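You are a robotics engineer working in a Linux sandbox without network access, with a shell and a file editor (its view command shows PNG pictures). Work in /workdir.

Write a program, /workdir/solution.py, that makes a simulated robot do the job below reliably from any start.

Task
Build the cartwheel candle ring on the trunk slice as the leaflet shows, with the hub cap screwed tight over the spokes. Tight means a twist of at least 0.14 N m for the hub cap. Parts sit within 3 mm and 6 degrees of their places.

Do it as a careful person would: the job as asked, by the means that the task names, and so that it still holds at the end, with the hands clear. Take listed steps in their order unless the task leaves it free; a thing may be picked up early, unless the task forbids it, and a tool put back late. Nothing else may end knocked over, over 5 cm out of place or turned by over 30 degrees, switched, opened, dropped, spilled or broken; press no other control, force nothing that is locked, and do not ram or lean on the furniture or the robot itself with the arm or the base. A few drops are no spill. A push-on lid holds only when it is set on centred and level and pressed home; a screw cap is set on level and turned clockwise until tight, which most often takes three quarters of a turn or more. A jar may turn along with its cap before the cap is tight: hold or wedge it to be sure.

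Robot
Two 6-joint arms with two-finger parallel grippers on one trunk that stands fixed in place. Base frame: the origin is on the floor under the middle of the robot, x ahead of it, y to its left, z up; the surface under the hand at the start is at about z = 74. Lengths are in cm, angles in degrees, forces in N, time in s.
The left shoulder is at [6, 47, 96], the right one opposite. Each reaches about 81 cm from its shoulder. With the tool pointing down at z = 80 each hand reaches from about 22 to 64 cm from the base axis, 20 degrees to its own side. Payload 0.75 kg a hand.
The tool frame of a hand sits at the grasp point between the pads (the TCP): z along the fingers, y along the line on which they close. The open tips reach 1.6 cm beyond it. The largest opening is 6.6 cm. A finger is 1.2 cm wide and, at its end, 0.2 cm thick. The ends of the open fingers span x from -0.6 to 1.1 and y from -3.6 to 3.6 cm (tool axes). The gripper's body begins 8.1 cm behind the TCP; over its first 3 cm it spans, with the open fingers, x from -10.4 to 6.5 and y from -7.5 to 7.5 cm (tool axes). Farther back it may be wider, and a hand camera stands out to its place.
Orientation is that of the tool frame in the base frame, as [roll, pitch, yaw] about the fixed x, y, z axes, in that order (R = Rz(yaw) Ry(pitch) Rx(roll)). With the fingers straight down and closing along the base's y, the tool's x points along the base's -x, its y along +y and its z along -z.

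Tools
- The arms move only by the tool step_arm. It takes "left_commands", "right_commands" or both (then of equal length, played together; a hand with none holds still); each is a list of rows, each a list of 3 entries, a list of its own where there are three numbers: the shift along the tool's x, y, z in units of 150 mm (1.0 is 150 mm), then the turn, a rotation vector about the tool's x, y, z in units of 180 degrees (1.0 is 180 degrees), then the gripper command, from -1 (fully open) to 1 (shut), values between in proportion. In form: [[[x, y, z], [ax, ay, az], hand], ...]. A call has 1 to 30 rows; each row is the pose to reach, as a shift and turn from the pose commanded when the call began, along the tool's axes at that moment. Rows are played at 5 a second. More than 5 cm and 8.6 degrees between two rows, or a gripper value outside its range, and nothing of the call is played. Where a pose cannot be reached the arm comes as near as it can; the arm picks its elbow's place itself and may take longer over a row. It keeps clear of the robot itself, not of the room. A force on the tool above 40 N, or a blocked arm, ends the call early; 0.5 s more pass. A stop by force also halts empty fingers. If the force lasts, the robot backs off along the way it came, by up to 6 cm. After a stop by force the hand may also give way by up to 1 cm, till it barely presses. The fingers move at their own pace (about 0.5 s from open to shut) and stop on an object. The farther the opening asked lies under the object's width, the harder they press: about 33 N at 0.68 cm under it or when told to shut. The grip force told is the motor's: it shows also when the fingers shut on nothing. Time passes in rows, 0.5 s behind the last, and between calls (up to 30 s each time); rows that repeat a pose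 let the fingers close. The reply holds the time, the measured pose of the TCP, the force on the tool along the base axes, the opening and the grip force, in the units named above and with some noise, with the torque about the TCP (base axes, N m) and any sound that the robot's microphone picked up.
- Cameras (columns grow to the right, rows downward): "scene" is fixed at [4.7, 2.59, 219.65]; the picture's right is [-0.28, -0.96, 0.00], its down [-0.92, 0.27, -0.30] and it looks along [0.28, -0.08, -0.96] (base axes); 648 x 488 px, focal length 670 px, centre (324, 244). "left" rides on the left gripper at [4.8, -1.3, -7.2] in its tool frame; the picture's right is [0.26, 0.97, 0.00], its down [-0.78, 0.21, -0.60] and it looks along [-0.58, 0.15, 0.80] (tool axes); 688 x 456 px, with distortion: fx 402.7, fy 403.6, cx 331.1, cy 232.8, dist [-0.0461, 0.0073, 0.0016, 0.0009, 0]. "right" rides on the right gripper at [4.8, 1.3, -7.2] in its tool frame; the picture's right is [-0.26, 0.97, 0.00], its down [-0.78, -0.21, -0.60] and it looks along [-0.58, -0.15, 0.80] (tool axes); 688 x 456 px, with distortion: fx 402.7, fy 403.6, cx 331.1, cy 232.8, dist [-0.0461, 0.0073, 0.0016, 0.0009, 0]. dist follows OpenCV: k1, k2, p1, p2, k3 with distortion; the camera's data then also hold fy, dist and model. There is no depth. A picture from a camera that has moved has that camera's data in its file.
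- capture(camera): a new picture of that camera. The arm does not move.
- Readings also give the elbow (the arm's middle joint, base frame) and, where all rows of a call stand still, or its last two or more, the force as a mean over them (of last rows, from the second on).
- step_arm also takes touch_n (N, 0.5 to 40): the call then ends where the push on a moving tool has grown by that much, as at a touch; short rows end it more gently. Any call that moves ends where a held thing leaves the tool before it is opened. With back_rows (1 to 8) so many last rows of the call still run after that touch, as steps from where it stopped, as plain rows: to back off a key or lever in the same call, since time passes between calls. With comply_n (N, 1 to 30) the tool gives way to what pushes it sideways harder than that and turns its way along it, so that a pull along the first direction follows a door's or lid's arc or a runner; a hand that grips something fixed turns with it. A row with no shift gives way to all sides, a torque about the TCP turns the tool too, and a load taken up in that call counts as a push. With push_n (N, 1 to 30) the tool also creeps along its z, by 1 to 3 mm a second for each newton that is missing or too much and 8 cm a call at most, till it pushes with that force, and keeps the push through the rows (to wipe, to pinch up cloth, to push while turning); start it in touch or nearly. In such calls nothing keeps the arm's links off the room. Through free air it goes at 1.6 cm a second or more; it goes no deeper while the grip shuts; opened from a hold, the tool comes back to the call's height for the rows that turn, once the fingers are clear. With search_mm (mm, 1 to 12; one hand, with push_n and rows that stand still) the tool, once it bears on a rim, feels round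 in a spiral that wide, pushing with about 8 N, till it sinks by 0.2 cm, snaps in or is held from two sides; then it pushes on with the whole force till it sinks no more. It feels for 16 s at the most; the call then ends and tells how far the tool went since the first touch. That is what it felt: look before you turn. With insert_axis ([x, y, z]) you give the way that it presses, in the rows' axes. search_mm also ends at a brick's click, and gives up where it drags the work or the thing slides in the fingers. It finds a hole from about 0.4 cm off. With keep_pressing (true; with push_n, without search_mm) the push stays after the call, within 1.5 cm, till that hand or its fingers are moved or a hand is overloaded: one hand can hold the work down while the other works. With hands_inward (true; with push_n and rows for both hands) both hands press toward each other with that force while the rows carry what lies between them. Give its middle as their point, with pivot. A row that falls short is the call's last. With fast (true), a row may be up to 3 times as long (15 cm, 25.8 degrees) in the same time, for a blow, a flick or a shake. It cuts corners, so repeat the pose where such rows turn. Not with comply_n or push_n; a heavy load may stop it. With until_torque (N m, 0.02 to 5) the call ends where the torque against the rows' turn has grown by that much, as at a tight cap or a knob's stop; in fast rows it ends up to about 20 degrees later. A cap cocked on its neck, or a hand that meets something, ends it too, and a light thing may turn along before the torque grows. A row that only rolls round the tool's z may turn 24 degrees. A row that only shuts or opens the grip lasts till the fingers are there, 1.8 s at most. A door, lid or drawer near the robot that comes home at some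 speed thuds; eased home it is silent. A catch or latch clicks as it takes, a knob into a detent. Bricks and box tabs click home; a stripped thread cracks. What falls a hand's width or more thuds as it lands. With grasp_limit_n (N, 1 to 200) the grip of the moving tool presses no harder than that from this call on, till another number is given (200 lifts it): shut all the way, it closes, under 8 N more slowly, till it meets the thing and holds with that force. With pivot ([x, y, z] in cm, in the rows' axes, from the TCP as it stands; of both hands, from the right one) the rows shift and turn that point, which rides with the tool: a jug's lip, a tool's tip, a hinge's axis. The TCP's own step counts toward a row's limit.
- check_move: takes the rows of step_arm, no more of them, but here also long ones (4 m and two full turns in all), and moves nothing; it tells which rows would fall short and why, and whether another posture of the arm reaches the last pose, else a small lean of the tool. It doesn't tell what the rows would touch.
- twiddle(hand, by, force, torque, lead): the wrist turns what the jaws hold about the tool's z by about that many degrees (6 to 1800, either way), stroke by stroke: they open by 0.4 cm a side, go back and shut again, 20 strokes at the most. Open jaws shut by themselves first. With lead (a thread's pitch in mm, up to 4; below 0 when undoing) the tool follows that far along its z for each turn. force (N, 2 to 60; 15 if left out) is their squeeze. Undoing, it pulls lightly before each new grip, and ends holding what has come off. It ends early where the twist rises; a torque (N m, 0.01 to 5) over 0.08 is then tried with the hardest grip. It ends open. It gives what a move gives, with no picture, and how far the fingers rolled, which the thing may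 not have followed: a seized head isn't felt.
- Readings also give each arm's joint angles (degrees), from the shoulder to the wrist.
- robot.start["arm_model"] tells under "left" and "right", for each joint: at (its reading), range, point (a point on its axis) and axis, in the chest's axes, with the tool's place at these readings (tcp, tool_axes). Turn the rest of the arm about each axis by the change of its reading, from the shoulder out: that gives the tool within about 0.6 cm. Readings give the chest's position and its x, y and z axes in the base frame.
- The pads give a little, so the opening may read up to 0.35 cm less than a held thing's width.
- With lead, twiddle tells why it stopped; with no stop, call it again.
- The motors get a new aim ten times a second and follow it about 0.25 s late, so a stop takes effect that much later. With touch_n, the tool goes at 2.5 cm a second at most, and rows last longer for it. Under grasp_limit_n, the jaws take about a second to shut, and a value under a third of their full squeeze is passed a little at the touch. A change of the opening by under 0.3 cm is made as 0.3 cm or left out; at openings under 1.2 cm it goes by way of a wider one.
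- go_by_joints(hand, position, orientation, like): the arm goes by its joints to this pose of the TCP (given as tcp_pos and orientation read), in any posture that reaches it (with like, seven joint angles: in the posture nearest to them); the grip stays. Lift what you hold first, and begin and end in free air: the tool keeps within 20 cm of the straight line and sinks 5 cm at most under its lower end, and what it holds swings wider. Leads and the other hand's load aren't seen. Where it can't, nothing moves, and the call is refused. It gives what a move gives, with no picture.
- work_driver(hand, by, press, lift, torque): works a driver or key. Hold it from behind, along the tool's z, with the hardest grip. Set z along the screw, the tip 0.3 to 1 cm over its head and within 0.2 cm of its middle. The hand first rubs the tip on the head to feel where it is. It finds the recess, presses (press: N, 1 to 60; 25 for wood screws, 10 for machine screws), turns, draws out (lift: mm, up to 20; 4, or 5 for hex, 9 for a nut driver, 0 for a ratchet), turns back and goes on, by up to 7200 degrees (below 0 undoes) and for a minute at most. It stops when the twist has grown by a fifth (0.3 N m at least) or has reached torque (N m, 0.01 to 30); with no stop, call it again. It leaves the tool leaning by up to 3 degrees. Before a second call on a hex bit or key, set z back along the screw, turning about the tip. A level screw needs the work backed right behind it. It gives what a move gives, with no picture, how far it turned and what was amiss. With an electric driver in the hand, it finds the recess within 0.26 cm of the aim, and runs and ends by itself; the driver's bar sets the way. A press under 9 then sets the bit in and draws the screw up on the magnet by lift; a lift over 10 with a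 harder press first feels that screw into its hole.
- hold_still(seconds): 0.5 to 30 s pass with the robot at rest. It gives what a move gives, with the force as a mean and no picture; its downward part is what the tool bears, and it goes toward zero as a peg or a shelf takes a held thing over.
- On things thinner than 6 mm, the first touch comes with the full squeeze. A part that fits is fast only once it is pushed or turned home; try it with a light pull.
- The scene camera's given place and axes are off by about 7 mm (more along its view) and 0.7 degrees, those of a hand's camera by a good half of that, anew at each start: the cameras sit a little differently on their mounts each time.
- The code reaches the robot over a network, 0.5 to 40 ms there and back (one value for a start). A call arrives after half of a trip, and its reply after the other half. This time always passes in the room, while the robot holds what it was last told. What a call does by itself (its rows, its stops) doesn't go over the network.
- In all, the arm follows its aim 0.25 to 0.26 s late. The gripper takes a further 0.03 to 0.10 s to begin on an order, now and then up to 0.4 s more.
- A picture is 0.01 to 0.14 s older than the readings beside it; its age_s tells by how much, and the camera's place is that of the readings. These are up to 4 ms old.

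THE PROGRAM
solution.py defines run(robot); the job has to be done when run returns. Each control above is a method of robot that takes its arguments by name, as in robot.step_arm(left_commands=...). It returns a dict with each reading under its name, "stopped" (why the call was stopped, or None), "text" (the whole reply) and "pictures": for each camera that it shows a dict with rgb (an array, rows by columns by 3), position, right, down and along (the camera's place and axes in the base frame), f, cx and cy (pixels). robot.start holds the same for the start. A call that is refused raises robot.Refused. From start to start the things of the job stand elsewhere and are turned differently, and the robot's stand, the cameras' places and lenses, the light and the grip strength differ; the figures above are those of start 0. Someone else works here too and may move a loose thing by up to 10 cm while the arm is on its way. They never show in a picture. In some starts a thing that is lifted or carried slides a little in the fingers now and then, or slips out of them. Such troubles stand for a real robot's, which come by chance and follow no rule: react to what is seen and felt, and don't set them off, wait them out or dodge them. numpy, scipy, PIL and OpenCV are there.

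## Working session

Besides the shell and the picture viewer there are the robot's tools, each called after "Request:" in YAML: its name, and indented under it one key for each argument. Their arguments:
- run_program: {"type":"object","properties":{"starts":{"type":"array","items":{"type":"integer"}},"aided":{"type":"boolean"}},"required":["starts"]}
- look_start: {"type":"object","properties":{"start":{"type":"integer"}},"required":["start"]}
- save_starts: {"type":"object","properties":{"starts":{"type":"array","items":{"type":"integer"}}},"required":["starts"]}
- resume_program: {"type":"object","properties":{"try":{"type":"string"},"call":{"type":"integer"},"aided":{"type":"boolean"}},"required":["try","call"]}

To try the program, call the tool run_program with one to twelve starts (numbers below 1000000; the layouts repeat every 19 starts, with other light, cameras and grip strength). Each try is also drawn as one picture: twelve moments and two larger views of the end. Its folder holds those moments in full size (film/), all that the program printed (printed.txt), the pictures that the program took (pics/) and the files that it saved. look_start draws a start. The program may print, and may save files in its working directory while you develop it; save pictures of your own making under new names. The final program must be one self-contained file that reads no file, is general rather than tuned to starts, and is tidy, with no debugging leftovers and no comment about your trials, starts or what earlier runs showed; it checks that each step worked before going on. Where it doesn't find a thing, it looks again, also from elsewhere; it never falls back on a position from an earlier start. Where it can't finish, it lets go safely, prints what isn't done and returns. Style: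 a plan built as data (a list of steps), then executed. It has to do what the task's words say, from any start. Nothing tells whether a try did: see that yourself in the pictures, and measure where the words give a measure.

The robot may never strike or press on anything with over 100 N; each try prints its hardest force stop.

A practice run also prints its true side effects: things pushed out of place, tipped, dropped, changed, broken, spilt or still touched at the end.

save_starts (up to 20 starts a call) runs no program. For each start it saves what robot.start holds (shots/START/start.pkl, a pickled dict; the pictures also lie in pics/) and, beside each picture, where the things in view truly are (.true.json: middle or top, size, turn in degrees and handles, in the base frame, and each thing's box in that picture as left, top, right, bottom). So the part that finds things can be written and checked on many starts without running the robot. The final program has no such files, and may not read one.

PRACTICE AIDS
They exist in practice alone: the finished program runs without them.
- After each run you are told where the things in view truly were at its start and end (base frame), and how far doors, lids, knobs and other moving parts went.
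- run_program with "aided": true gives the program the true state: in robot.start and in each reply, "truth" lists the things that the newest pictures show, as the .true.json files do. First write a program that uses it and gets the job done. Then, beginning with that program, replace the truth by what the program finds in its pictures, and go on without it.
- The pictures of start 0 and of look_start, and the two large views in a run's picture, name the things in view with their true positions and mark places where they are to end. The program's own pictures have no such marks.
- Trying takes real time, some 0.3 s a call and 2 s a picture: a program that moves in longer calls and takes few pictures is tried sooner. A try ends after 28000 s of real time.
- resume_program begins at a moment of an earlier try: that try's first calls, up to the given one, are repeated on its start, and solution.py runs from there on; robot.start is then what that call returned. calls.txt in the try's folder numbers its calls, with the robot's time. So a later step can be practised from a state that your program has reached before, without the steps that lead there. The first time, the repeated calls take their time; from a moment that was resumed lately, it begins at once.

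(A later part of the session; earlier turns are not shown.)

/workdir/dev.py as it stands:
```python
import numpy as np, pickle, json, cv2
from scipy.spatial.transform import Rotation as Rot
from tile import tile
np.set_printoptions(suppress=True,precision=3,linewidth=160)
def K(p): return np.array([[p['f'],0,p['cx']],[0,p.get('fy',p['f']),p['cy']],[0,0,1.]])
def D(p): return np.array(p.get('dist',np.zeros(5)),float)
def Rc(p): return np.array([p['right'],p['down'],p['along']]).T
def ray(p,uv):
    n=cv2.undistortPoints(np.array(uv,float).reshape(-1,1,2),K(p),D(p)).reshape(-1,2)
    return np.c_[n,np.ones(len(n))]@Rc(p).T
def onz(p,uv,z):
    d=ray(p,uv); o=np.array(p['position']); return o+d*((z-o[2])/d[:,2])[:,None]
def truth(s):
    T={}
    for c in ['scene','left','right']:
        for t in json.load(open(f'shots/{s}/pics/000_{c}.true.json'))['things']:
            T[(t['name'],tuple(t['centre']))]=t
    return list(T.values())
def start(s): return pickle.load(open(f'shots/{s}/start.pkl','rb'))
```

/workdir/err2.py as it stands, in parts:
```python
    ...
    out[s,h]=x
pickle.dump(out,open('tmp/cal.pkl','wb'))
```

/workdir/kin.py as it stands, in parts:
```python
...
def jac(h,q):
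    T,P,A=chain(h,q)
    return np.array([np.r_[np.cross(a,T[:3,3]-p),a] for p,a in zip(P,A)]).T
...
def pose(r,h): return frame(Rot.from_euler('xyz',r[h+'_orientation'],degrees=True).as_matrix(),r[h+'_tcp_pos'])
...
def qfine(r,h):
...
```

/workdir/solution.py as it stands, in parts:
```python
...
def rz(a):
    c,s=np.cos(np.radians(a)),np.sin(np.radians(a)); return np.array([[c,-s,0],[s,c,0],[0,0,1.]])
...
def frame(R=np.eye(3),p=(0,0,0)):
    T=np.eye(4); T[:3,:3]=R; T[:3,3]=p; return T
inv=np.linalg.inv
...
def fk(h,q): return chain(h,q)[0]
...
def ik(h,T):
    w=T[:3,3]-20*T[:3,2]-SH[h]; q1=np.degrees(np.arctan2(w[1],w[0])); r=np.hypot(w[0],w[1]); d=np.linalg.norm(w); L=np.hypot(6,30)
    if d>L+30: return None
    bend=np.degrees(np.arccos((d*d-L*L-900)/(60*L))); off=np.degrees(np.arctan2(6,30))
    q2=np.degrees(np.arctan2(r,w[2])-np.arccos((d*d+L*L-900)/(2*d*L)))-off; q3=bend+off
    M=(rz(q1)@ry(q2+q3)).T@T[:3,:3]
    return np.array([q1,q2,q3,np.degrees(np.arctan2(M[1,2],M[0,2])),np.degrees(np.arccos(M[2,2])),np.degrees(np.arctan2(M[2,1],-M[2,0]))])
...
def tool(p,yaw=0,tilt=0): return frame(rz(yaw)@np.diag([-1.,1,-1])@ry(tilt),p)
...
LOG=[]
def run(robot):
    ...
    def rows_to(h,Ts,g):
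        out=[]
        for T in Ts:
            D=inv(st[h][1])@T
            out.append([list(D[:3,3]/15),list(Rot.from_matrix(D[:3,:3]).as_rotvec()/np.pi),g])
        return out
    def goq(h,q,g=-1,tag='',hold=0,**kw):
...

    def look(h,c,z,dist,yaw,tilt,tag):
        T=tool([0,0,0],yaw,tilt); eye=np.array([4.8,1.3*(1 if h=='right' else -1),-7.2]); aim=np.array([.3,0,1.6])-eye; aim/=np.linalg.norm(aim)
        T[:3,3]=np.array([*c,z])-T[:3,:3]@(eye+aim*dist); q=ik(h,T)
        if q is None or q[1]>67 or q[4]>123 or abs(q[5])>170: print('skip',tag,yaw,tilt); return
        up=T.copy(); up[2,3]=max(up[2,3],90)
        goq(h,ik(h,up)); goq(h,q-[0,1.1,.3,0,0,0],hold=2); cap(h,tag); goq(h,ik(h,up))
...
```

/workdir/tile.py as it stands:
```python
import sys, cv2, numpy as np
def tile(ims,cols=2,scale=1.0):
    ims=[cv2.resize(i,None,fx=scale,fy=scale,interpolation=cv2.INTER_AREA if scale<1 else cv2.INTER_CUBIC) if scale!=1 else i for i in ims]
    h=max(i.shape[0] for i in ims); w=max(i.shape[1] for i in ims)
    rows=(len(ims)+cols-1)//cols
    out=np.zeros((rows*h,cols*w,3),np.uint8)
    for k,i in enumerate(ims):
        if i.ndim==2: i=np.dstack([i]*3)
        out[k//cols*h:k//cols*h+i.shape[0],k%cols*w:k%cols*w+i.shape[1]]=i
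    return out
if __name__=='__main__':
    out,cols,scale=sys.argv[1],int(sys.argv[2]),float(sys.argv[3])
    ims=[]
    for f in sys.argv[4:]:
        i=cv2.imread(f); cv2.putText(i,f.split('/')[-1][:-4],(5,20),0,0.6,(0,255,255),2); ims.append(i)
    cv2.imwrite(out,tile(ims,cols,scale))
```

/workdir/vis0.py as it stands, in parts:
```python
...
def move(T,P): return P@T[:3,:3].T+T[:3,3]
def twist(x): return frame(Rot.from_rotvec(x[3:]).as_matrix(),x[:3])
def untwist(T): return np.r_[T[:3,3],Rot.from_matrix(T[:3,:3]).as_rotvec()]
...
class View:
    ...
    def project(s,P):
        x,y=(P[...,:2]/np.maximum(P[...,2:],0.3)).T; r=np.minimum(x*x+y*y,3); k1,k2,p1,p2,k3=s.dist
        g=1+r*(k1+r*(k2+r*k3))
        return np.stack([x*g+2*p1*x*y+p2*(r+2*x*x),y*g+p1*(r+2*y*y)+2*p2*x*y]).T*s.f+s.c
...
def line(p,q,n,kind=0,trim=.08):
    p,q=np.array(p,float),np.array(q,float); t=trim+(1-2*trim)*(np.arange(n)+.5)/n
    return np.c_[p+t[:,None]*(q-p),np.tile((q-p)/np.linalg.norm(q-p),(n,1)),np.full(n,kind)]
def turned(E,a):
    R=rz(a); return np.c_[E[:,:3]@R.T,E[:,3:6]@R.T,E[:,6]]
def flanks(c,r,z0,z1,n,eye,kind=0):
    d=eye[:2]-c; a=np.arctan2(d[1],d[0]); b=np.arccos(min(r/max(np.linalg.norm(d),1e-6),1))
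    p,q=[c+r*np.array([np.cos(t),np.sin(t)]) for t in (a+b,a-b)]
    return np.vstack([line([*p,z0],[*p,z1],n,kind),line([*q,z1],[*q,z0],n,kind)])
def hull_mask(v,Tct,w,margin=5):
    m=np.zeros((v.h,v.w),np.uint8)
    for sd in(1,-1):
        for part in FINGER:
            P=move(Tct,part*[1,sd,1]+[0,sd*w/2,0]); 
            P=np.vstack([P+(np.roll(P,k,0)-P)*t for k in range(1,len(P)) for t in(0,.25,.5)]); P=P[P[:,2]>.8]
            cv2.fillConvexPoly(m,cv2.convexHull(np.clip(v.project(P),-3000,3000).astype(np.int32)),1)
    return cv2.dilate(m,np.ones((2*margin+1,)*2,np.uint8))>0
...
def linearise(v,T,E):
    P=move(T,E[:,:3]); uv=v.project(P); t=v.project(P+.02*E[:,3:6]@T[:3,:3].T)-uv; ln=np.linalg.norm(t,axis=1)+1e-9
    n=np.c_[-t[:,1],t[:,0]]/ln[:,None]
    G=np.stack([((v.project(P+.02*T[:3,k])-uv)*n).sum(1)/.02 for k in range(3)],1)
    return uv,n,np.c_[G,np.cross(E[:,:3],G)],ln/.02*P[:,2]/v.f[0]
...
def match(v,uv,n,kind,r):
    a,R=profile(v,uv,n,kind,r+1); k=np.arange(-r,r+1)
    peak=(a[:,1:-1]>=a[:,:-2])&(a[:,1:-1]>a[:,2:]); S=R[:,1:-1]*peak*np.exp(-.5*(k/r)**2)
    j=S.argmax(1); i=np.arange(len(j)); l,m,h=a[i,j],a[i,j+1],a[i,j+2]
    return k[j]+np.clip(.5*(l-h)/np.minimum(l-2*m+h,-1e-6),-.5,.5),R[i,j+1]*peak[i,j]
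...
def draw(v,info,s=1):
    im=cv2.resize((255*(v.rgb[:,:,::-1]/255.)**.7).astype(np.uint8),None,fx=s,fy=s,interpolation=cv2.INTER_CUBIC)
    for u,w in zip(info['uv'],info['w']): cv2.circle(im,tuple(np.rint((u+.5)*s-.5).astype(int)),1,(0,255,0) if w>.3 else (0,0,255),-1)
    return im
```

```bash
cd /workdir; python3 -c "
from dev import *; from kin import *
np.set_printoptions(precision=2)
ims=[]
L=pickle.load(open(f'runs/005_start0/log.pkl','rb'))
for e in L:
    if e[0]=='drag':
        tag,h,q,r=e; print(tag,qfine(r,h)-q,pose(r,h)[:3,3],r[h+'_contact_force'],r[h+'_gripper_width'],r[h+'_grip_force'])
    if e[0]=='pic': 
        im=e[3]['rgb'][:,:,::-1].copy(); cv2.putText(im,e[2]+str(len(ims)),(10,440),0,1.5,(0,255,255),3); ims.append(im)
        if e[2]=='spoke': print([t['centre'] for t in e[5] if t['name']=='wheel spoke'])
cv2.imwrite('tmp/a.png',tile(ims,4,.5))
"
```

```text
[[25.6, -27.0, 74.6], [42.2, -30.7, 74.6], [34.4, -30.9, 74.6], [48.6, -34.7, 74.6], [27.2, -39.5, 74.6], [63.7, -47.2, 74.6]]
[[25.6, -27.0, 74.6], [42.2, -30.7, 74.6], [34.2, -29.2, 74.6], [48.6, -34.7, 74.6], [27.2, -39.5, 74.6], [63.7, -47.2, 74.6]]
[[25.6, -27.0, 74.6], [42.2, -30.7, 74.6], [34.2, -29.2, 74.6], [48.6, -34.7, 74.6], [27.2, -39.5, 74.6], [63.7, -47.2, 74.6]]
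[[25.6, -27.0, 74.6], [42.2, -30.7, 74.6], [34.2, -29.2, 74.6], [48.6, -34.7, 74.6], [27.2, -39.5, 74.6], [63.7, -47.2, 74.6]]
[[25.6, -27.0, 74.6], [42.2, -30.7, 74.6], [34.2, -29.2, 74.6], [48.6, -34.7, 74.6], [27.2, -39.5, 74.6], [63.7, -47.2, 74.6]]
drag [ 0.14  1.8   0.69 -0.01 -0.22  0.32] [43.82 -5.4  91.12] [18.8, 18.8, 0.4] 6.6 0.0
drag [ 0.12 -0.36  1.32 -0.02 -0.37  0.32] [43.88 -5.37 84.92] [2.5, 3.1, 4.0] 6.6 0.0
drag [0.11 0.38 0.07 0.01 0.19 0.31] [44.06 -5.17 81.84] [1.7, 2.4, 4.0] 6.6 0.0
drag [ 0.21  0.4   0.25 -0.09  0.09  0.42] [43.97 -5.17 81.73] [-4.9, -5.8, 4.5] 0.72 33.0
drag [-0.69  1.34 -0.82 -0.1  -0.63 -0.19] [43.79 -5.35 81.74] [21.3, 20.3, -1.1] 0.73 32.5
drag [-1.45  1.31 -0.52 -0.5  -0.8  -0.02] [43.19 -5.95 81.6 ] [21.6, 18.4, -0.9] 0.73 34.0
drag [-2.21  1.54 -0.87 -0.69 -0.54  0.01] [42.6  -6.4  81.57] [21.2, 17.3, -1.4] 0.73 32.7
drag [-2.76  1.54 -0.68 -0.99 -0.42  0.2 ] [41.76 -6.85 81.48] [21.0, 14.8, -2.1] 0.73 33.0
drag [-3.28  1.81 -1.08 -1.17 -0.24  0.28] [41.03 -7.05 81.43] [21.2, 12.9, -1.0] 0.73 33.0
drag [-3.76  1.54 -0.32 -1.38 -0.48  0.32] [40.04 -7.49 81.31] [21.7, 10.1, -2.2] 0.54 32.6
drag [-4.08  1.71 -0.44 -1.4  -0.48  0.44] [39.09 -7.56 81.21] [19.5, 9.3, -2.9] 0.53 32.8
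drag [-4.2   1.67 -0.33 -1.4   0.37  0.53] [37.76 -7.81 81.22] [-6.1, -8.7, -1.2] 0.0 26.3
```

View /workdir/tmp/a.png

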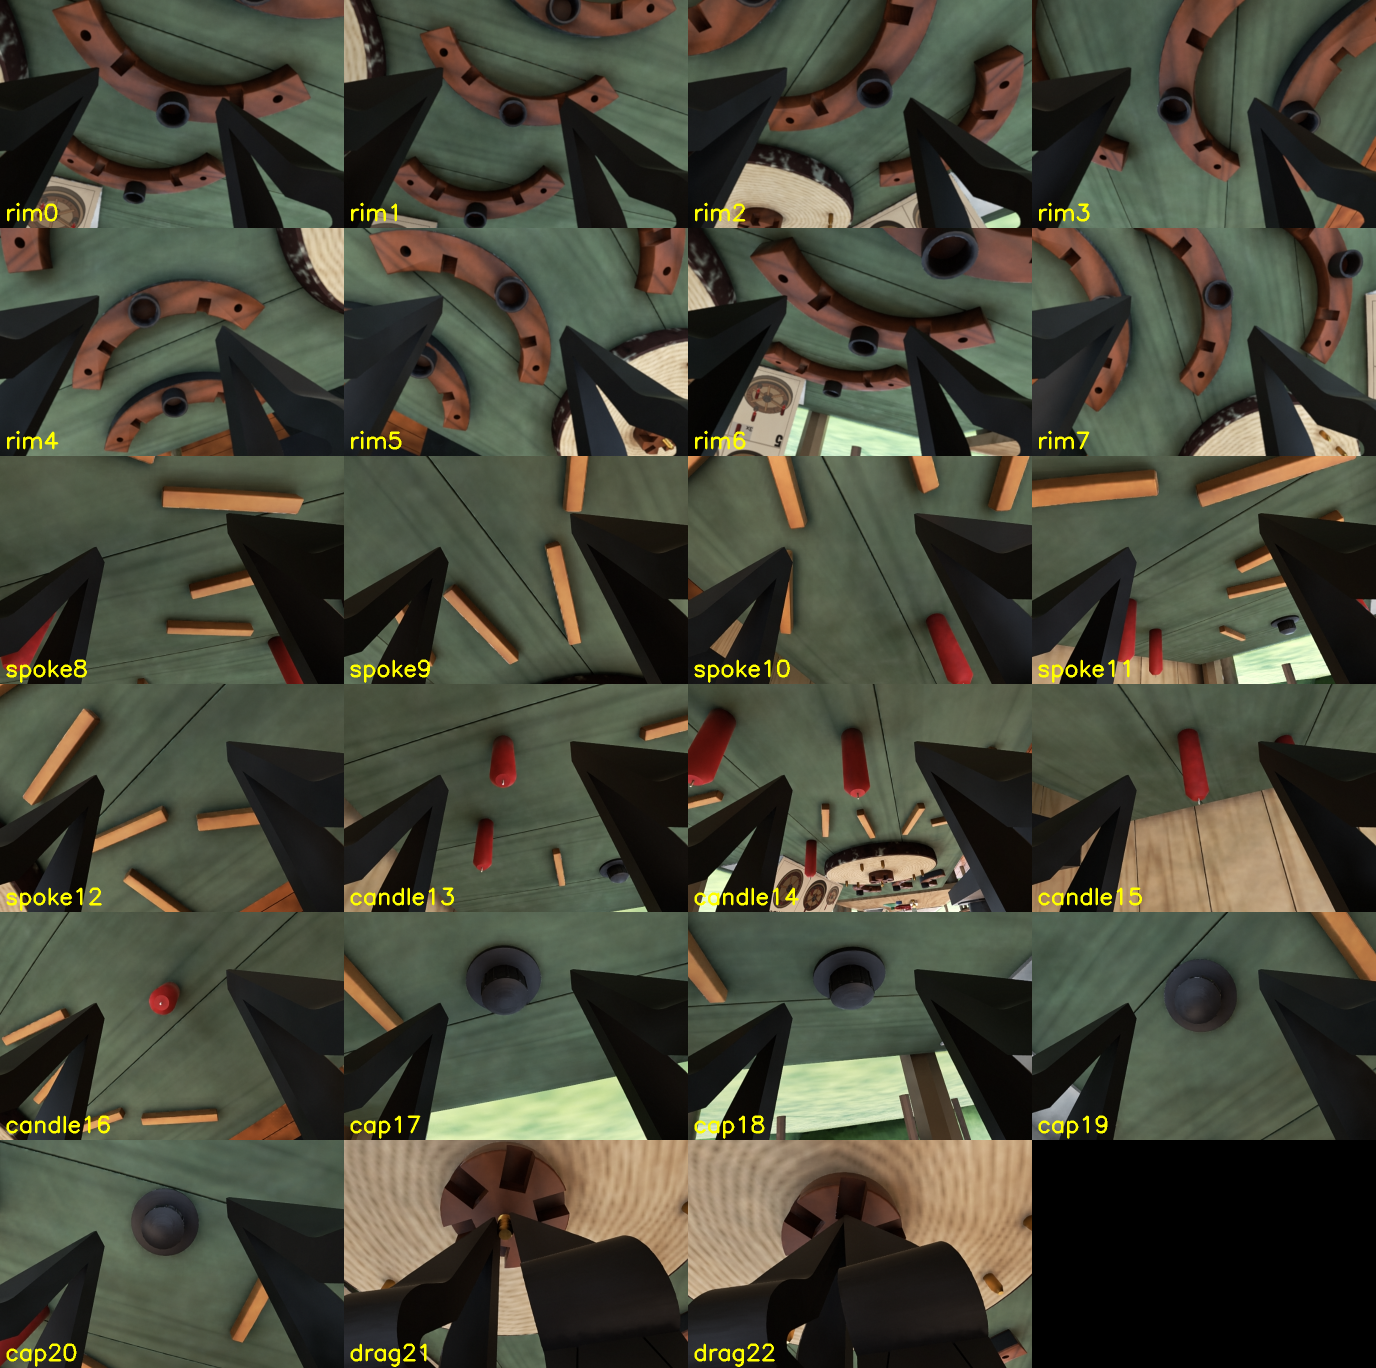

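```bash
cd /workdir
cat > geo_parts.py <<'EOF'
from dev import *; from vis0 import *
import sys
cal=pickle.load(open('tmp/cal.pkl','rb'))
def camera(e,s=0):
    h=e[1]; x=cal[s,h]; v=View(e[3]); q=qfine(e[4],h); M=inv(fk(h,q))@v.read
    return v,frame(p=x[17:20])@fk(h,q+x[:6])@M@twist(np.r_[x[6:9],np.radians(x[9:12])]),inv(M)
def rim_edges(g,eye):
    Ro,Ri,H,A,rh,Wn,Rn,Hn,rc,Hc,rci,Rcup,Ah,Rh=g; w=Wn/2; a=np.degrees(np.arcsin(w/Ri)); x=np.sqrt(Ri*Ri-w*w); E=[]
    E+=[arc(Ro,H,-A,A,50),arc(Ro,0,-A,A,30),arc(Ri,0,A,-A,30),arc(Ri,H,A,30+a,8),arc(Ri,H,30-a,a-30,16),arc(Ri,H,-30-a,-A,8)]
    for s in(1,-1):
        E+=[turned(np.vstack([line([Ri,0,H],[Ro,0,H],8),line([Ri,0,0],[Ro,0,0],5),line([Ri,0,0],[Ri,0,H],4),line([Ro,0,0],[Ro,0,H],4)]),s*A)]
        E+=[turned(np.vstack([line([x,-w,H],[Rn,-w,H],5),line([Rn,-w,H],[Rn,w,H],5),line([Rn,w,H],[x,w,H],5),line([Rn,-w,Hn],[Rn,w,Hn],3),line([x,-w,Hn],[Rn,-w,Hn],2),line([x,w,Hn],[Rn,w,Hn],2)]),s*30)]
        E+=[turned(arc(rh,H,0,360,12,(Rh,0),2),s*Ah)]
    c=np.array([Rcup,0])
    E+=[arc(rc,Hc,0,360,24,c),arc(rci,Hc,0,360,16,c),arc(rc,H,0,360,16,c),flanks(c,rc,H,Hc,4,eye)]
    return np.vstack(E)
def rim_solid(g):
    Ro,Ri,H,A,rh,Wn,Rn,Hn,rc,Hc,rci,Rcup,Ah,Rh=g
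    def f(Q):
        r=np.hypot(Q[...,0],Q[...,1]); a=np.abs(np.arctan2(Q[...,1],Q[...,0])); z=Q[...,2]; b=a-np.pi/6; d=np.hypot(Q[...,0]-Rcup,Q[...,1])
        slot=(np.abs(r*np.sin(b))<Wn/2+.01)&(r*np.cos(b)<Rn+.01)&(z>Hn-.01)
        return ((r>Ri+.01)&(r<Ro-.01)&(a<np.radians(A-.05))&(z<H-.01)&~slot)|((d<rc-.015)&(d>rci+.01)&(z<Hc-.01))
    return f
def lathe(prof,eye):
    E=[arc(r,z,0,360,20) for r,z in prof]
    E+=[flanks(np.zeros(2),a[0],a[1],b[1],int(2+2*(b[1]-a[1])),eye) for a,b in zip(prof,prof[1:]) if a[2:]==b[2:] and abs(a[0]-b[0])<1e-9]
    return np.vstack(E)
def lathe_solid(prof):
    r,z=np.array(prof).T
    return lambda Q:np.hypot(Q[...,0],Q[...,1])<np.interp(Q[...,2]+.01,z+1e-4*np.arange(len(z)),r,right=-1)-.015
capp=lambda g:[(g[0],0),(g[0],g[1]),(g[2],g[1]),(g[2],g[3])]
canp=lambda g:[(g[0],0),(g[0],g[1]),(g[2],g[3])]
def spoke_edges(g,eye):
    l,w,h=g/[2,2,1]; E=[]
    for z in(0,h):
        c=[(l,-w,z),(l,w,z),(-l,w,z),(-l,-w,z)]
        E+=[line(c[k],c[(k+1)%4],4 if k%2==0 else 16) for k in range(4)]
    return np.vstack(E+[line([x,y,0],[x,y,h],3) for x in(l,-l) for y in(w,-w)])
spoke_solid=lambda g:lambda Q:(np.abs(Q[...,0])<g[0]/2-.01)&(np.abs(Q[...,1])<g[1]/2-.01)&(Q[...,2]<g[2]-.01)
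PARTS={'rim':('rim piece','Ro Ri H A rh Wn Rn Hn rc Hc rci Rcup Ah Rh',[13.3,10.3,2.2,59.8,.43,1.28,11.85,1,1.45,4,1.2,11.8,48,11.8],[.3,.3,.3,1,.2,.2,.3,.3,.2,.02,.2,.3,.5,.01],rim_edges,rim_solid),
 'cap':('hub cap','R T rk H',[2.8,.3,1.55,2.6],[.005,.2,.3,.1],lambda g,e:lathe(capp(g),e),lambda g:lathe_solid(capp(g))),
 'candle':('red candle','R H rt Ht',[1.1,6,.6,6.6],[.1,.4,.2,.4],lambda g,e:lathe(canp(g),e),lambda g:lathe_solid(canp(g))),
 'spoke':('wheel spoke','L W H',[10.1,1.2,1.2],[.02,.1,.1],spoke_edges,spoke_solid)}
L=pickle.load(open('runs/005_start0/log.pkl','rb')); ims=[]
for tag,(name,names,g0,sg,edges,solid) in PARTS.items():
    g0=np.array(g0,float); g=g0.copy(); V=[]
    for e in L:
        if e[0]=='pic' and (e[2]==tag or tag=='spoke' and e[2]=='candle'):
            v,C,Tct=camera(e)
            for t in e[5]:
                if t['name']!=name: continue
                O=frame(rz(t['yaw']),[*t['centre'][:2],74]); c=move(inv(C),np.array([t['centre']])); u=v.project(c)[0]; mask=hull_mask(v,Tct,6.6,12)
                if tag=='rim': O=O@frame(p=[-9.22,0,0])
                if c[0,2]<25 and 30<u[0]<650 and 20<u[1]<430 and not mask[int(u[1]),int(u[0])]: V.append(dict(v=v,T=inv(C)@O,T0=inv(C)@O,mask=mask))
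    cov=np.diag([.25,.25,.1,.004,.004,.02])**2
    for it in range(6):
        Hs=np.diag(1/np.array(sg)**2); bs=Hs@(g0-g)
        for d in V:
            v=d['v']; d['T'],I=fit(v,lambda eye:edges(g,eye),[solid(g)],d['T0'],cov,d['mask'],2); d['I']=I
            eye=inv(d['T'])[:3,3]; E=edges(g,eye)[I['ok']]; uv,n,J,_=linearise(v,d['T'],E)
            G=np.stack([((v.project(move(d['T'],edges(g+1e-4*e,eye)[I['ok'],:3]))-uv)*n).sum(1)/1e-4 for e in np.eye(len(g))],1)
            dd,w=match(v,uv,n,E[:,6],5 if it<3 else 2); W=w/(1+(dd/(4 if it<3 else 1.2))**2)**2; Li=inv(cov)*10
            Q=inv(J.T@(J*W[:,None])+Li); GJ=G.T@(J*W[:,None])
            Hs+=G.T@(G*W[:,None])-GJ@Q@GJ.T; bs+=G.T@(W*dd)-GJ@Q@(J.T@(W*dd)-Li@untwist(inv(d['T0'])@d['T']))
        g=g+np.linalg.solve(Hs,bs)
    print(tag,len(V),' '.join('%s=%.3f'%x for x in zip(names.split(),g)),np.round([d['I']['score'] for d in V],2),np.mean([untwist(inv(d['T0'])@d['T'])[:3] for d in V],0))
    for d in (V[0],V[len(V)//2]):
        u=d['I']['uv'].mean(0); im=draw(d['v'],d['I'],1 if tag=='rim' else 2); u=u*(1 if tag=='rim' else 2); x=int(np.clip(u[0]-300,0,im.shape[1]-600)); y=int(np.clip(u[1]-150,0,im.shape[0]-300)); ims.append(im[y:y+300,x:x+600])
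cv2.imwrite('tmp/a.png',tile(ims,2))
EOF
python3 geo_parts.py
python3 - <<'EOF'
s=open('/workdir/solution.py').read()
s=s[:s.index("    def look(h,c,z")]
s+='''
    rng=np.random.default_rng(0); h='right'
    q0=ik(h,tool([44,-8,88],30)); goq(h,q0); sgn=np.array([1,1,-1,1,1,1.])
    for mode,(amp,n,hold) in enumerate([(1.5,1,0),(1.5,1,2),(3,1,1),(1.5,4,1)]):
        for k in range(12):
            q=q0+rng.uniform(-.3,.3,6); a=amp*sgn*[1,1.6,1,1,1,1]
            path=[q-a,q-a,q-a]+[q-a*(1-(i+1)/n) for i in range(n)]+[q]*hold
            Ts=[fk(h,(st[h][0]+path[0])/2)]+[fk(h,p) for p in path]
            r=robot.step_arm(right_commands=rows_to(h,Ts,-1)); st[h]=(q,Ts[-1]); LOG.append(('rep%d'%mode,h,q,r))
            if k%4==0: LOG.append(('after%d'%mode,h,q,robot.hold_still(seconds=1)))
    mid=np.array([0,1.15,.3,0,0,0]); half=np.array([.15,.9,.5,.2,.38,.17])
    for k in range(70):
        qm=qfine(r,h); want=rng.uniform(-.5,.5,6); base=qm-mid; n=1+k%2
        Ts=[fk(h,base)]+[fk(h,base+want+np.sign(want)*half*1.3)]*n+[fk(h,base+want*.5)]
        r=robot.step_arm(right_commands=rows_to(h,Ts,-1)); st[h]=(base+want*.5,Ts[-1]); LOG.append(('pulse%d'%n,h,np.r_[qm,want],r))
    pickle.dump(LOG,open('log.pkl','wb'))
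'''
open('/workdir/solution.py','w').write(s)
EOF
```

```text
rim 10 Ro=13.495 Ri=10.326 H=2.266 A=59.316 rh=0.420 Wn=1.281 Rn=11.944 Hn=2.171 rc=1.488 Hc=4.035 rci=1.215 Rcup=11.924 Ah=48.053 Rh=11.857 [0.43 0.43 0.46 0.37 0.47 0.38 0.39 0.35 0.43 0.45] [0.263 0.085 0.035]
cap 4 R=2.804 T=0.474 rk=1.609 H=2.193 [0.3  0.35 0.29 0.4 ] [-0.019  0.132  0.014]
candle 5 R=1.102 H=6.582 rt=0.613 Ht=7.217 [0.51 0.52 0.66 0.51 0.52] [ 0.046 -0.084  0.014]
spoke 9 L=10.072 W=1.115 H=1.102 [0.56 0.48 0.56 0.68 0.48 0.69 0.55 0.55 0.54] [-0.012  0.006 -0.008]
```

View /workdir/tmp/a.png

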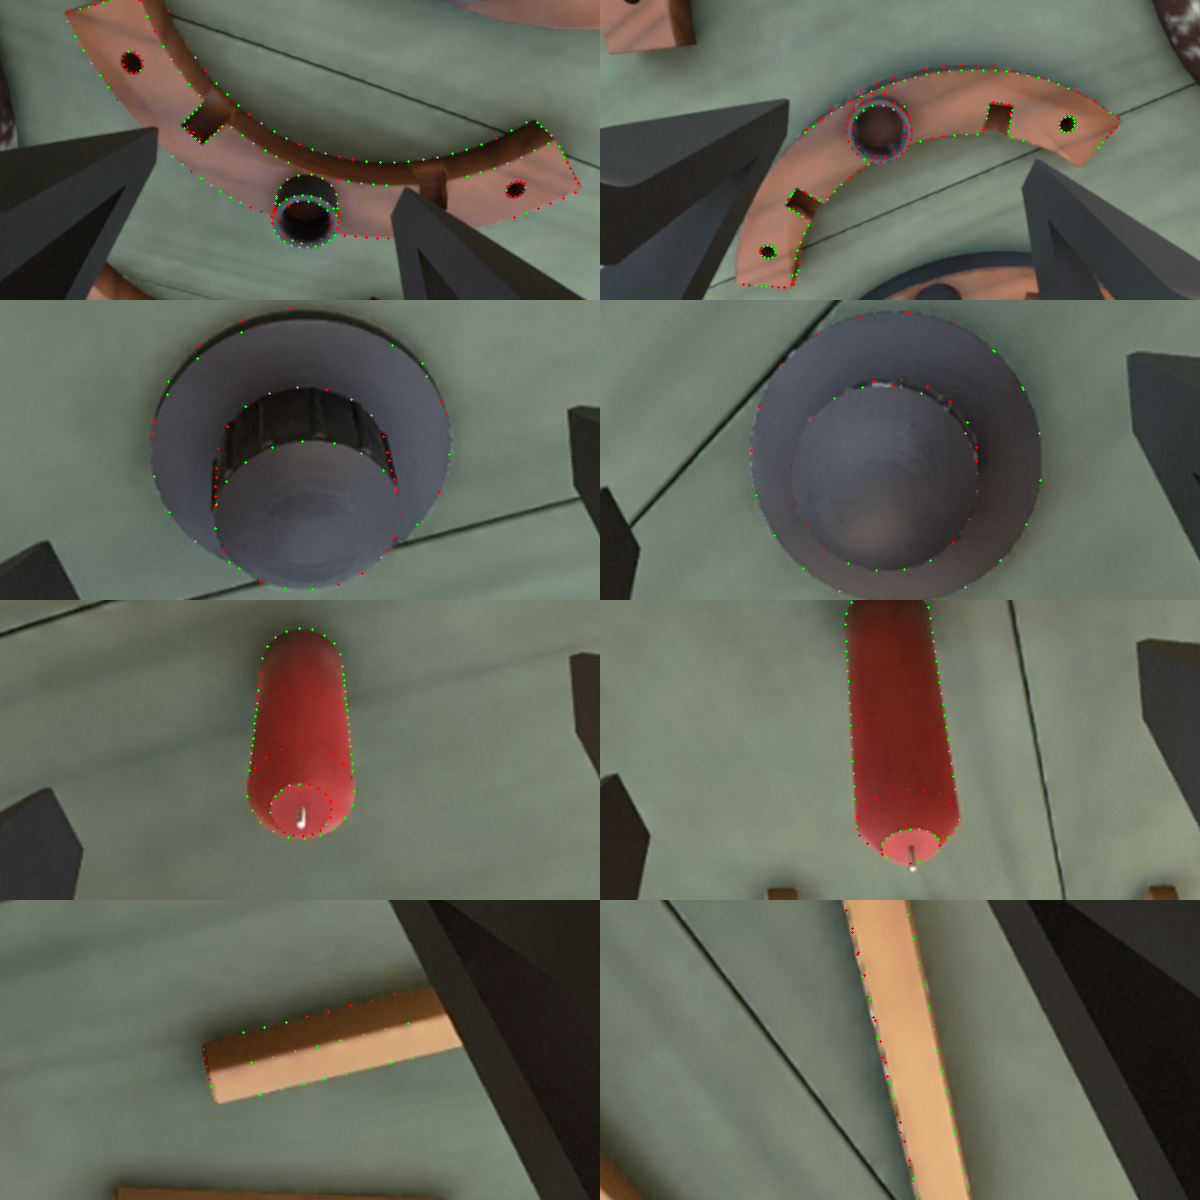

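Request:
run_program:
  starts: [0]
  aided: true

```text
start 0: the program ran to its end; ended at 205 s after 133 calls; force stops 0; side effects: none; picture: runs/006_start0/film.png
truly, at the start (base frame, cm): trunk slice middle [44.0, -5.4, 77.5], turned 1.0 degrees; rim piece middle [28.2, 26.9, 76.0], turned -4.0 degrees; red candle middle [50.1, -55.9, 77.6], turned -132.0 degrees; rim piece middle [39.5, 25.2, 76.0], turned 0.0 degrees; red candle middle [39.6, -50.1, 77.6], turned -131.0 degrees; rim piece middle [54.8, 24.3, 76.0], turned 11.0 degrees; red candle middle [55.0, -26.7, 77.6], turned -114.0 degrees; wheel spoke middle [25.6, -27.0, 74.6], turned -175.0 degrees; wheel spoke middle [42.2, -30.7, 74.6], turned 91.0 degrees; wheel spoke middle [35.1, -36.8, 74.6], turned -110.0 degrees; wheel spoke middle [48.6, -34.7, 74.6], turned -112.0 degrees; wheel spoke middle [27.2, -39.5, 74.6], turned 55.0 degrees; wheel spoke middle [63.7, -47.2, 74.6], turned -1.0 degrees; hub cap middle [67.6, -37.3, 75.3], turned 157.0 degrees
truly, at the end (base frame, cm): trunk slice middle [44.0, -5.4, 77.5], turned 1.0 degrees; rim piece middle [28.2, 26.9, 76.0], turned -4.0 degrees; red candle middle [50.1, -55.9, 77.6], turned -132.0 degrees; rim piece middle [39.5, 25.2, 76.0], turned 0.0 degrees; red candle middle [39.6, -50.1, 77.6], turned -131.0 degrees; rim piece middle [54.8, 24.3, 76.0], turned 11.0 degrees; red candle middle [55.0, -26.7, 77.6], turned -114.0 degrees; wheel spoke middle [25.6, -27.0, 74.6], turned -175.0 degrees; wheel spoke middle [42.2, -30.7, 74.6], turned 91.0 degrees; wheel spoke middle [35.1, -36.8, 74.6], turned -110.0 degrees; wheel spoke middle [48.6, -34.7, 74.6], turned -112.0 degrees; wheel spoke middle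 [63.7, -47.2, 74.6], turned -1.0 degrees; hub cap middle [67.6, -37.3, 75.3], turned 157.0 degrees; leaflet middle [73.2, -0.8, 87.3], turned -88.0 degrees
```

```bash
cd /workdir
python3 -c "
from dev import *; from kin import *
np.set_printoptions(precision=2)
L=pickle.load(open(f'runs/006_start0/log.pkl','rb'))
for m in range(4):
    E=np.array([qfine(e[3],'right')-e[2] for e in L if e[0]=='rep%d'%m]); J=jac('right',L[-80][2])*np.pi/180
    print(m,'mean',E.mean(0),'std',E[1:].std(0),'tcp std',(E[1:]@J[:3].T).std(0))
    for a,b in zip(L,L[1:]):
        if b[0]=='after%d'%m: print('    creep',qfine(b[3],'right')-qfine(a[3],'right'))
import matplotlib
" 2>&1 | grep -v Trace | head -30; python3 -c "
from dev import *; from kin import *
L=pickle.load(open(f'runs/006_start0/log.pkl','rb'))
im=np.full((600,1200,3),255,np.uint8)
for e in L:
    if e[0][:5]=='pulse':
        d=qfine(e[3],'right')-e[2][:6]; w=e[2][6:]
        for j in range(6):
            o=np.array([200+400*(j%3),150+300*(j//3)]); cv2.line(im,tuple(o-[140,-140]),tuple(o+[140,-140]),(200,200,200)); cv2.circle(im,tuple((o+[w[j]*200,-d[j]*200]).astype(int)),3,(255,0,0) if e[0]=='pulse1' else (0,0,255),-1)
cv2.imwrite('tmp/a.png',im)"
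```

```text
  File "<string>", line 10, in <module>
    import matplotlib
ModuleNotFoundError: No module named 'matplotlib'
0 mean [ 0.11  0.48  0.75 -0.2  -0.13 -0.19] std [0.13 0.22 0.39 0.1  0.29 0.21] tcp std [0.05 0.12 0.11]
    creep [ 0.04  0.13 -0.21  0.01  0.13  0.01]
    creep [ 0.    0.01 -0.04  0.03  0.04 -0.  ]
    creep [ 0.02  0.05 -0.08 -0.    0.01  0.07]
1 mean [ 0.07  0.36  0.85 -0.19 -0.22 -0.21] std [0.12 0.17 0.37 0.1  0.36 0.13] tcp std [0.08 0.09 0.07]
    creep [ 0.02  0.04 -0.03 -0.01  0.01  0.01]
    creep [ 0.    0.01 -0.    0.   -0.01  0.  ]
    creep [-0.02  0.07 -0.11  0.05  0.02 -0.01]
2 mean [ 0.22  0.25  1.23 -0.12 -0.38 -0.16] std [0.06 0.37 0.69 0.1  0.42 0.12] tcp std [0.11 0.1  0.1 ]
    creep [-0.03  0.03 -0.08  0.01  0.   -0.01]
    creep [-0.06  0.2  -0.4   0.11  0.29  0.01]
    creep [-0.01  0.   -0.01  0.02 -0.01 -0.01]
3 mean [-0.16  0.46  0.86 -0.11 -0.22 -0.26] std [0.09 0.16 0.29 0.08 0.2  0.11] tcp std [0.06 0.08 0.05]
    creep [ 0.    0.02 -0.1   0.    0.08  0.  ]
    creep [-0.    0.02 -0.07  0.03  0.01 -0.  ]
    creep [ 0.01  0.   -0.01 -0.01 -0.   -0.03]
```

View /workdir/tmp/a.png

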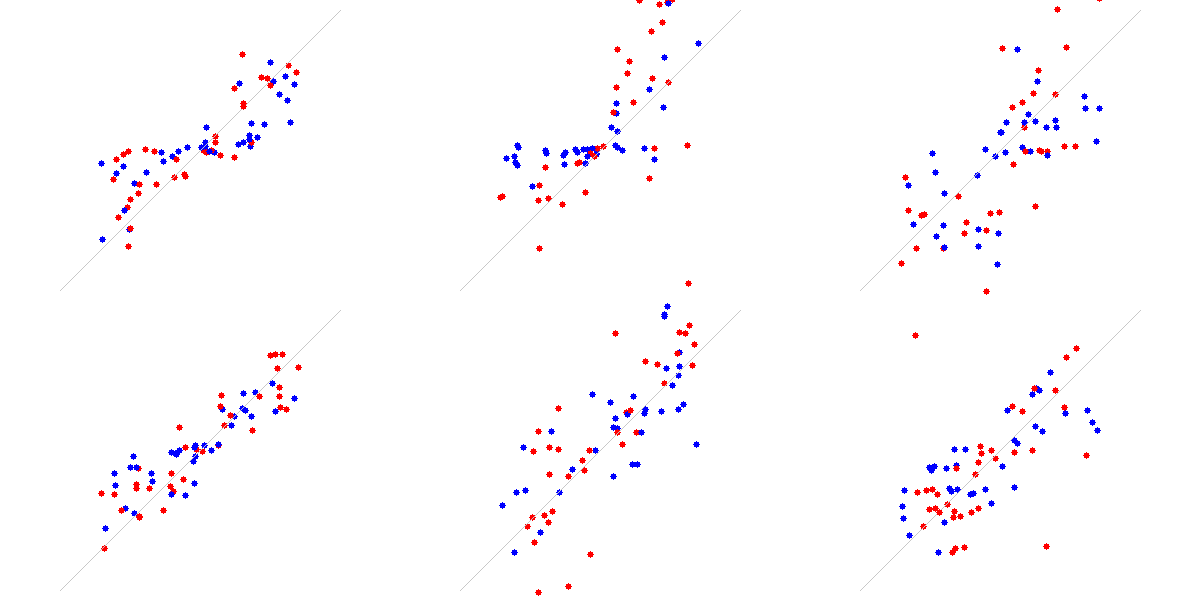

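```bash
cd /workdir; python3 - <<'EOF'
s=open('/workdir/solution.py').read()
s=s[:s.index("    rng=np.random.default_rng(0)")]
s+='''
    h='right'; T0=tool([44,-8,88],30); q0=ik(h,T0); R1=rz(q0[0])
    for name,d in [('rad',np.r_[R1[:,0],0,0,0]),('tan',np.r_[R1[:,1],0,0,0]),('z',np.r_[0,0,-1.,0,0,0]),('yaw',np.r_[0,0,0,0,0,3.])]:
        at=lambda a:frame(rz(d[5]*a)@T0[:3,:3],T0[:3,3]+d[:3]*a)
        goq(h,ik(h,at(-2.5))); goq(h,ik(h,at(-1)));goq(h,ik(h,at(0)),hold=2)
        for k in range(1,41): goq(h,ik(h,at(k*.025)),tag=name,hold=1)
    goq(h,q0-2); goq(h,q0,hold=2)
    for k in range(25): goq(h,q0,tag='same',hold=1)
    pickle.dump(LOG,open('log.pkl','wb'))
'''
open('/workdir/solution.py','w').write(s)
EOF
```

```text
(no output)
```

Request:
run_program:
  starts: [0]
  aided: true

```text
start 0: the program ran to its end; ended at 194 s after 201 calls; force stops 0; side effects: none; picture: runs/007_start0/film.png
truly, at the start (base frame, cm): trunk slice middle [44.0, -5.4, 77.5], turned 1.0 degrees; rim piece middle [28.2, 26.9, 76.0], turned -4.0 degrees; red candle middle [50.1, -55.9, 77.6], turned -132.0 degrees; rim piece middle [39.5, 25.2, 76.0], turned 0.0 degrees; red candle middle [39.6, -50.1, 77.6], turned -131.0 degrees; rim piece middle [54.8, 24.3, 76.0], turned 11.0 degrees; red candle middle [55.0, -26.7, 77.6], turned -114.0 degrees; wheel spoke middle [25.6, -27.0, 74.6], turned -175.0 degrees; wheel spoke middle [42.2, -30.7, 74.6], turned 91.0 degrees; wheel spoke middle [35.1, -36.8, 74.6], turned -110.0 degrees; wheel spoke middle [48.6, -34.7, 74.6], turned -112.0 degrees; wheel spoke middle [27.2, -39.5, 74.6], turned 55.0 degrees; wheel spoke middle [63.7, -47.2, 74.6], turned -1.0 degrees; hub cap middle [67.6, -37.3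, 75.3], turned 157.0 degrees
truly, at the end (base frame, cm): trunk slice middle [44.0, -5.4, 77.5], turned 1.0 degrees; rim piece middle [28.2, 26.9, 76.0], turned -4.0 degrees; red candle middle [50.1, -55.9, 77.6], turned -132.0 degrees; rim piece middle [39.5, 25.2, 76.0], turned 0.0 degrees; red candle middle [39.6, -50.1, 77.6], turned -131.0 degrees; rim piece middle [54.8, 24.3, 76.0], turned 11.0 degrees; red candle middle [55.0, -26.7, 77.6], turned -114.0 degrees; wheel spoke middle [25.6, -27.0, 74.6], turned -175.0 degrees; wheel spoke middle [42.2, -30.7, 74.6], turned 91.0 degrees; wheel spoke middle [35.1, -36.8, 74.6], turned -110.0 degrees; wheel spoke middle [48.6, -34.7, 74.6], turned -112.0 degrees; wheel spoke middle [63.7, -47.2, 74.6], turned -1.0 degrees; hub cap middle [67.6, -37.3, 75.3], turned 157.0 degrees; leaflet middle [73.2, -0.8, 87.3], turned -88.0 degrees
```

```bash
cd /workdir; python3 -c "
from dev import *; from kin import *
L=pickle.load(open(f'runs/007_start0/log.pkl','rb'))
im=np.full((900,1300,3),255,np.uint8); col=[(0,0,255),(0,160,0),(255,0,0),(0,160,160),(200,0,200),(0,0,0)]
for i,name in enumerate(['rad','tan','z','yaw','same']):
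    E=[e for e in L if e[0]==name]; R1=rz(E[0][2][0])
    P=np.array([R1.T@pose(e[3],'right')[:3,3] for e in E]); Q=np.array([qfine(e[3],'right') for e in E]); F=np.array([R1.T@e[3]['right_mean force'] for e in E])
    for row,(Y,sc) in enumerate([(P-P[0],130),(Q-Q[0],40),(F-F.mean(0),25)]):
        o=np.array([10+260*i,150+300*row]); cv2.line(im,tuple(o),tuple(o+[240,0]),(200,200,200)); cv2.putText(im,name,tuple(o-[0,130]),0,.6,(0,0,0))
        for j in range(Y.shape[1]): cv2.polylines(im,[(o+np.c_[np.arange(len(Y))*6,-Y[:,j]*sc]).astype(np.int32)],False,col[j])
cv2.imwrite('tmp/a.png',im)"
```

```text
Traceback (most recent call last):
  File "<string>", line 7, in <module>
    P=np.array([R1.T@pose(e[3],'right')[:3,3] for e in E]); Q=np.array([qfine(e[3],'right') for e in E]); F=np.array([R1.T@e[3]['right_mean force'] for e in E])
                                                                                                                           ~~~~^^^^^^^^^^^^^^^^^^^^
KeyError: 'right_mean force'
```

View /workdir/tmp/a.png

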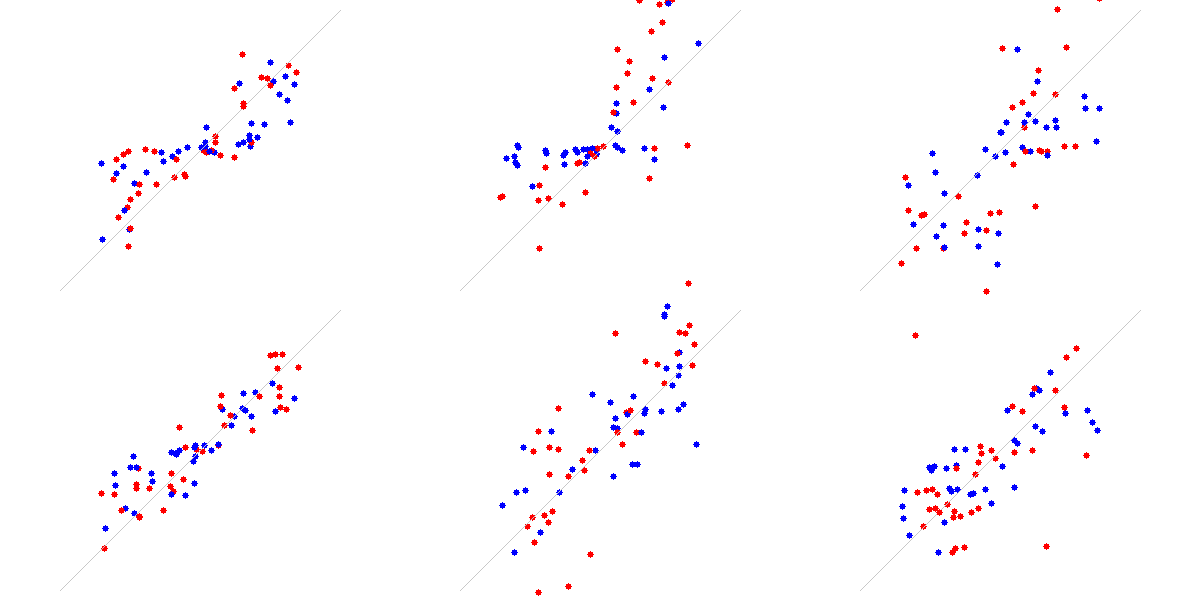

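```bash
cd /workdir; python3 -c "
from dev import *; from kin import *
L=pickle.load(open(f'runs/007_start0/log.pkl','rb'))
im=np.full((900,1300,3),255,np.uint8); col=[(0,0,255),(0,160,0),(255,0,0),(0,160,160),(200,0,200),(0,0,0)]
for i,name in enumerate(['rad','tan','z','yaw','same']):
    E=[e for e in L if e[0]==name]; R1=rz(E[0][2][0])
    P=np.array([R1.T@pose(e[3],'right')[:3,3] for e in E]); Q=np.array([qfine(e[3],'right') for e in E]); F=np.array([R1.T@e[3]['right_contact_force'] for e in E])
    for row,(Y,sc) in enumerate([(P-P[0],130),(Q-Q[0],40),(F-F.mean(0),25)]):
        o=np.array([10+260*i,150+300*row]); cv2.line(im,tuple(o),tuple(o+[240,0]),(200,200,200)); cv2.putText(im,name,tuple(o-[0,130]),0,.6,(0,0,0))
        for j in range(Y.shape[1]): cv2.polylines(im,[(o+np.c_[np.arange(len(Y))*6,-Y[:,j]*sc]).astype(np.int32)],False,col[j])
cv2.imwrite('tmp/a.png',im)"
```

```text
(no output)
```

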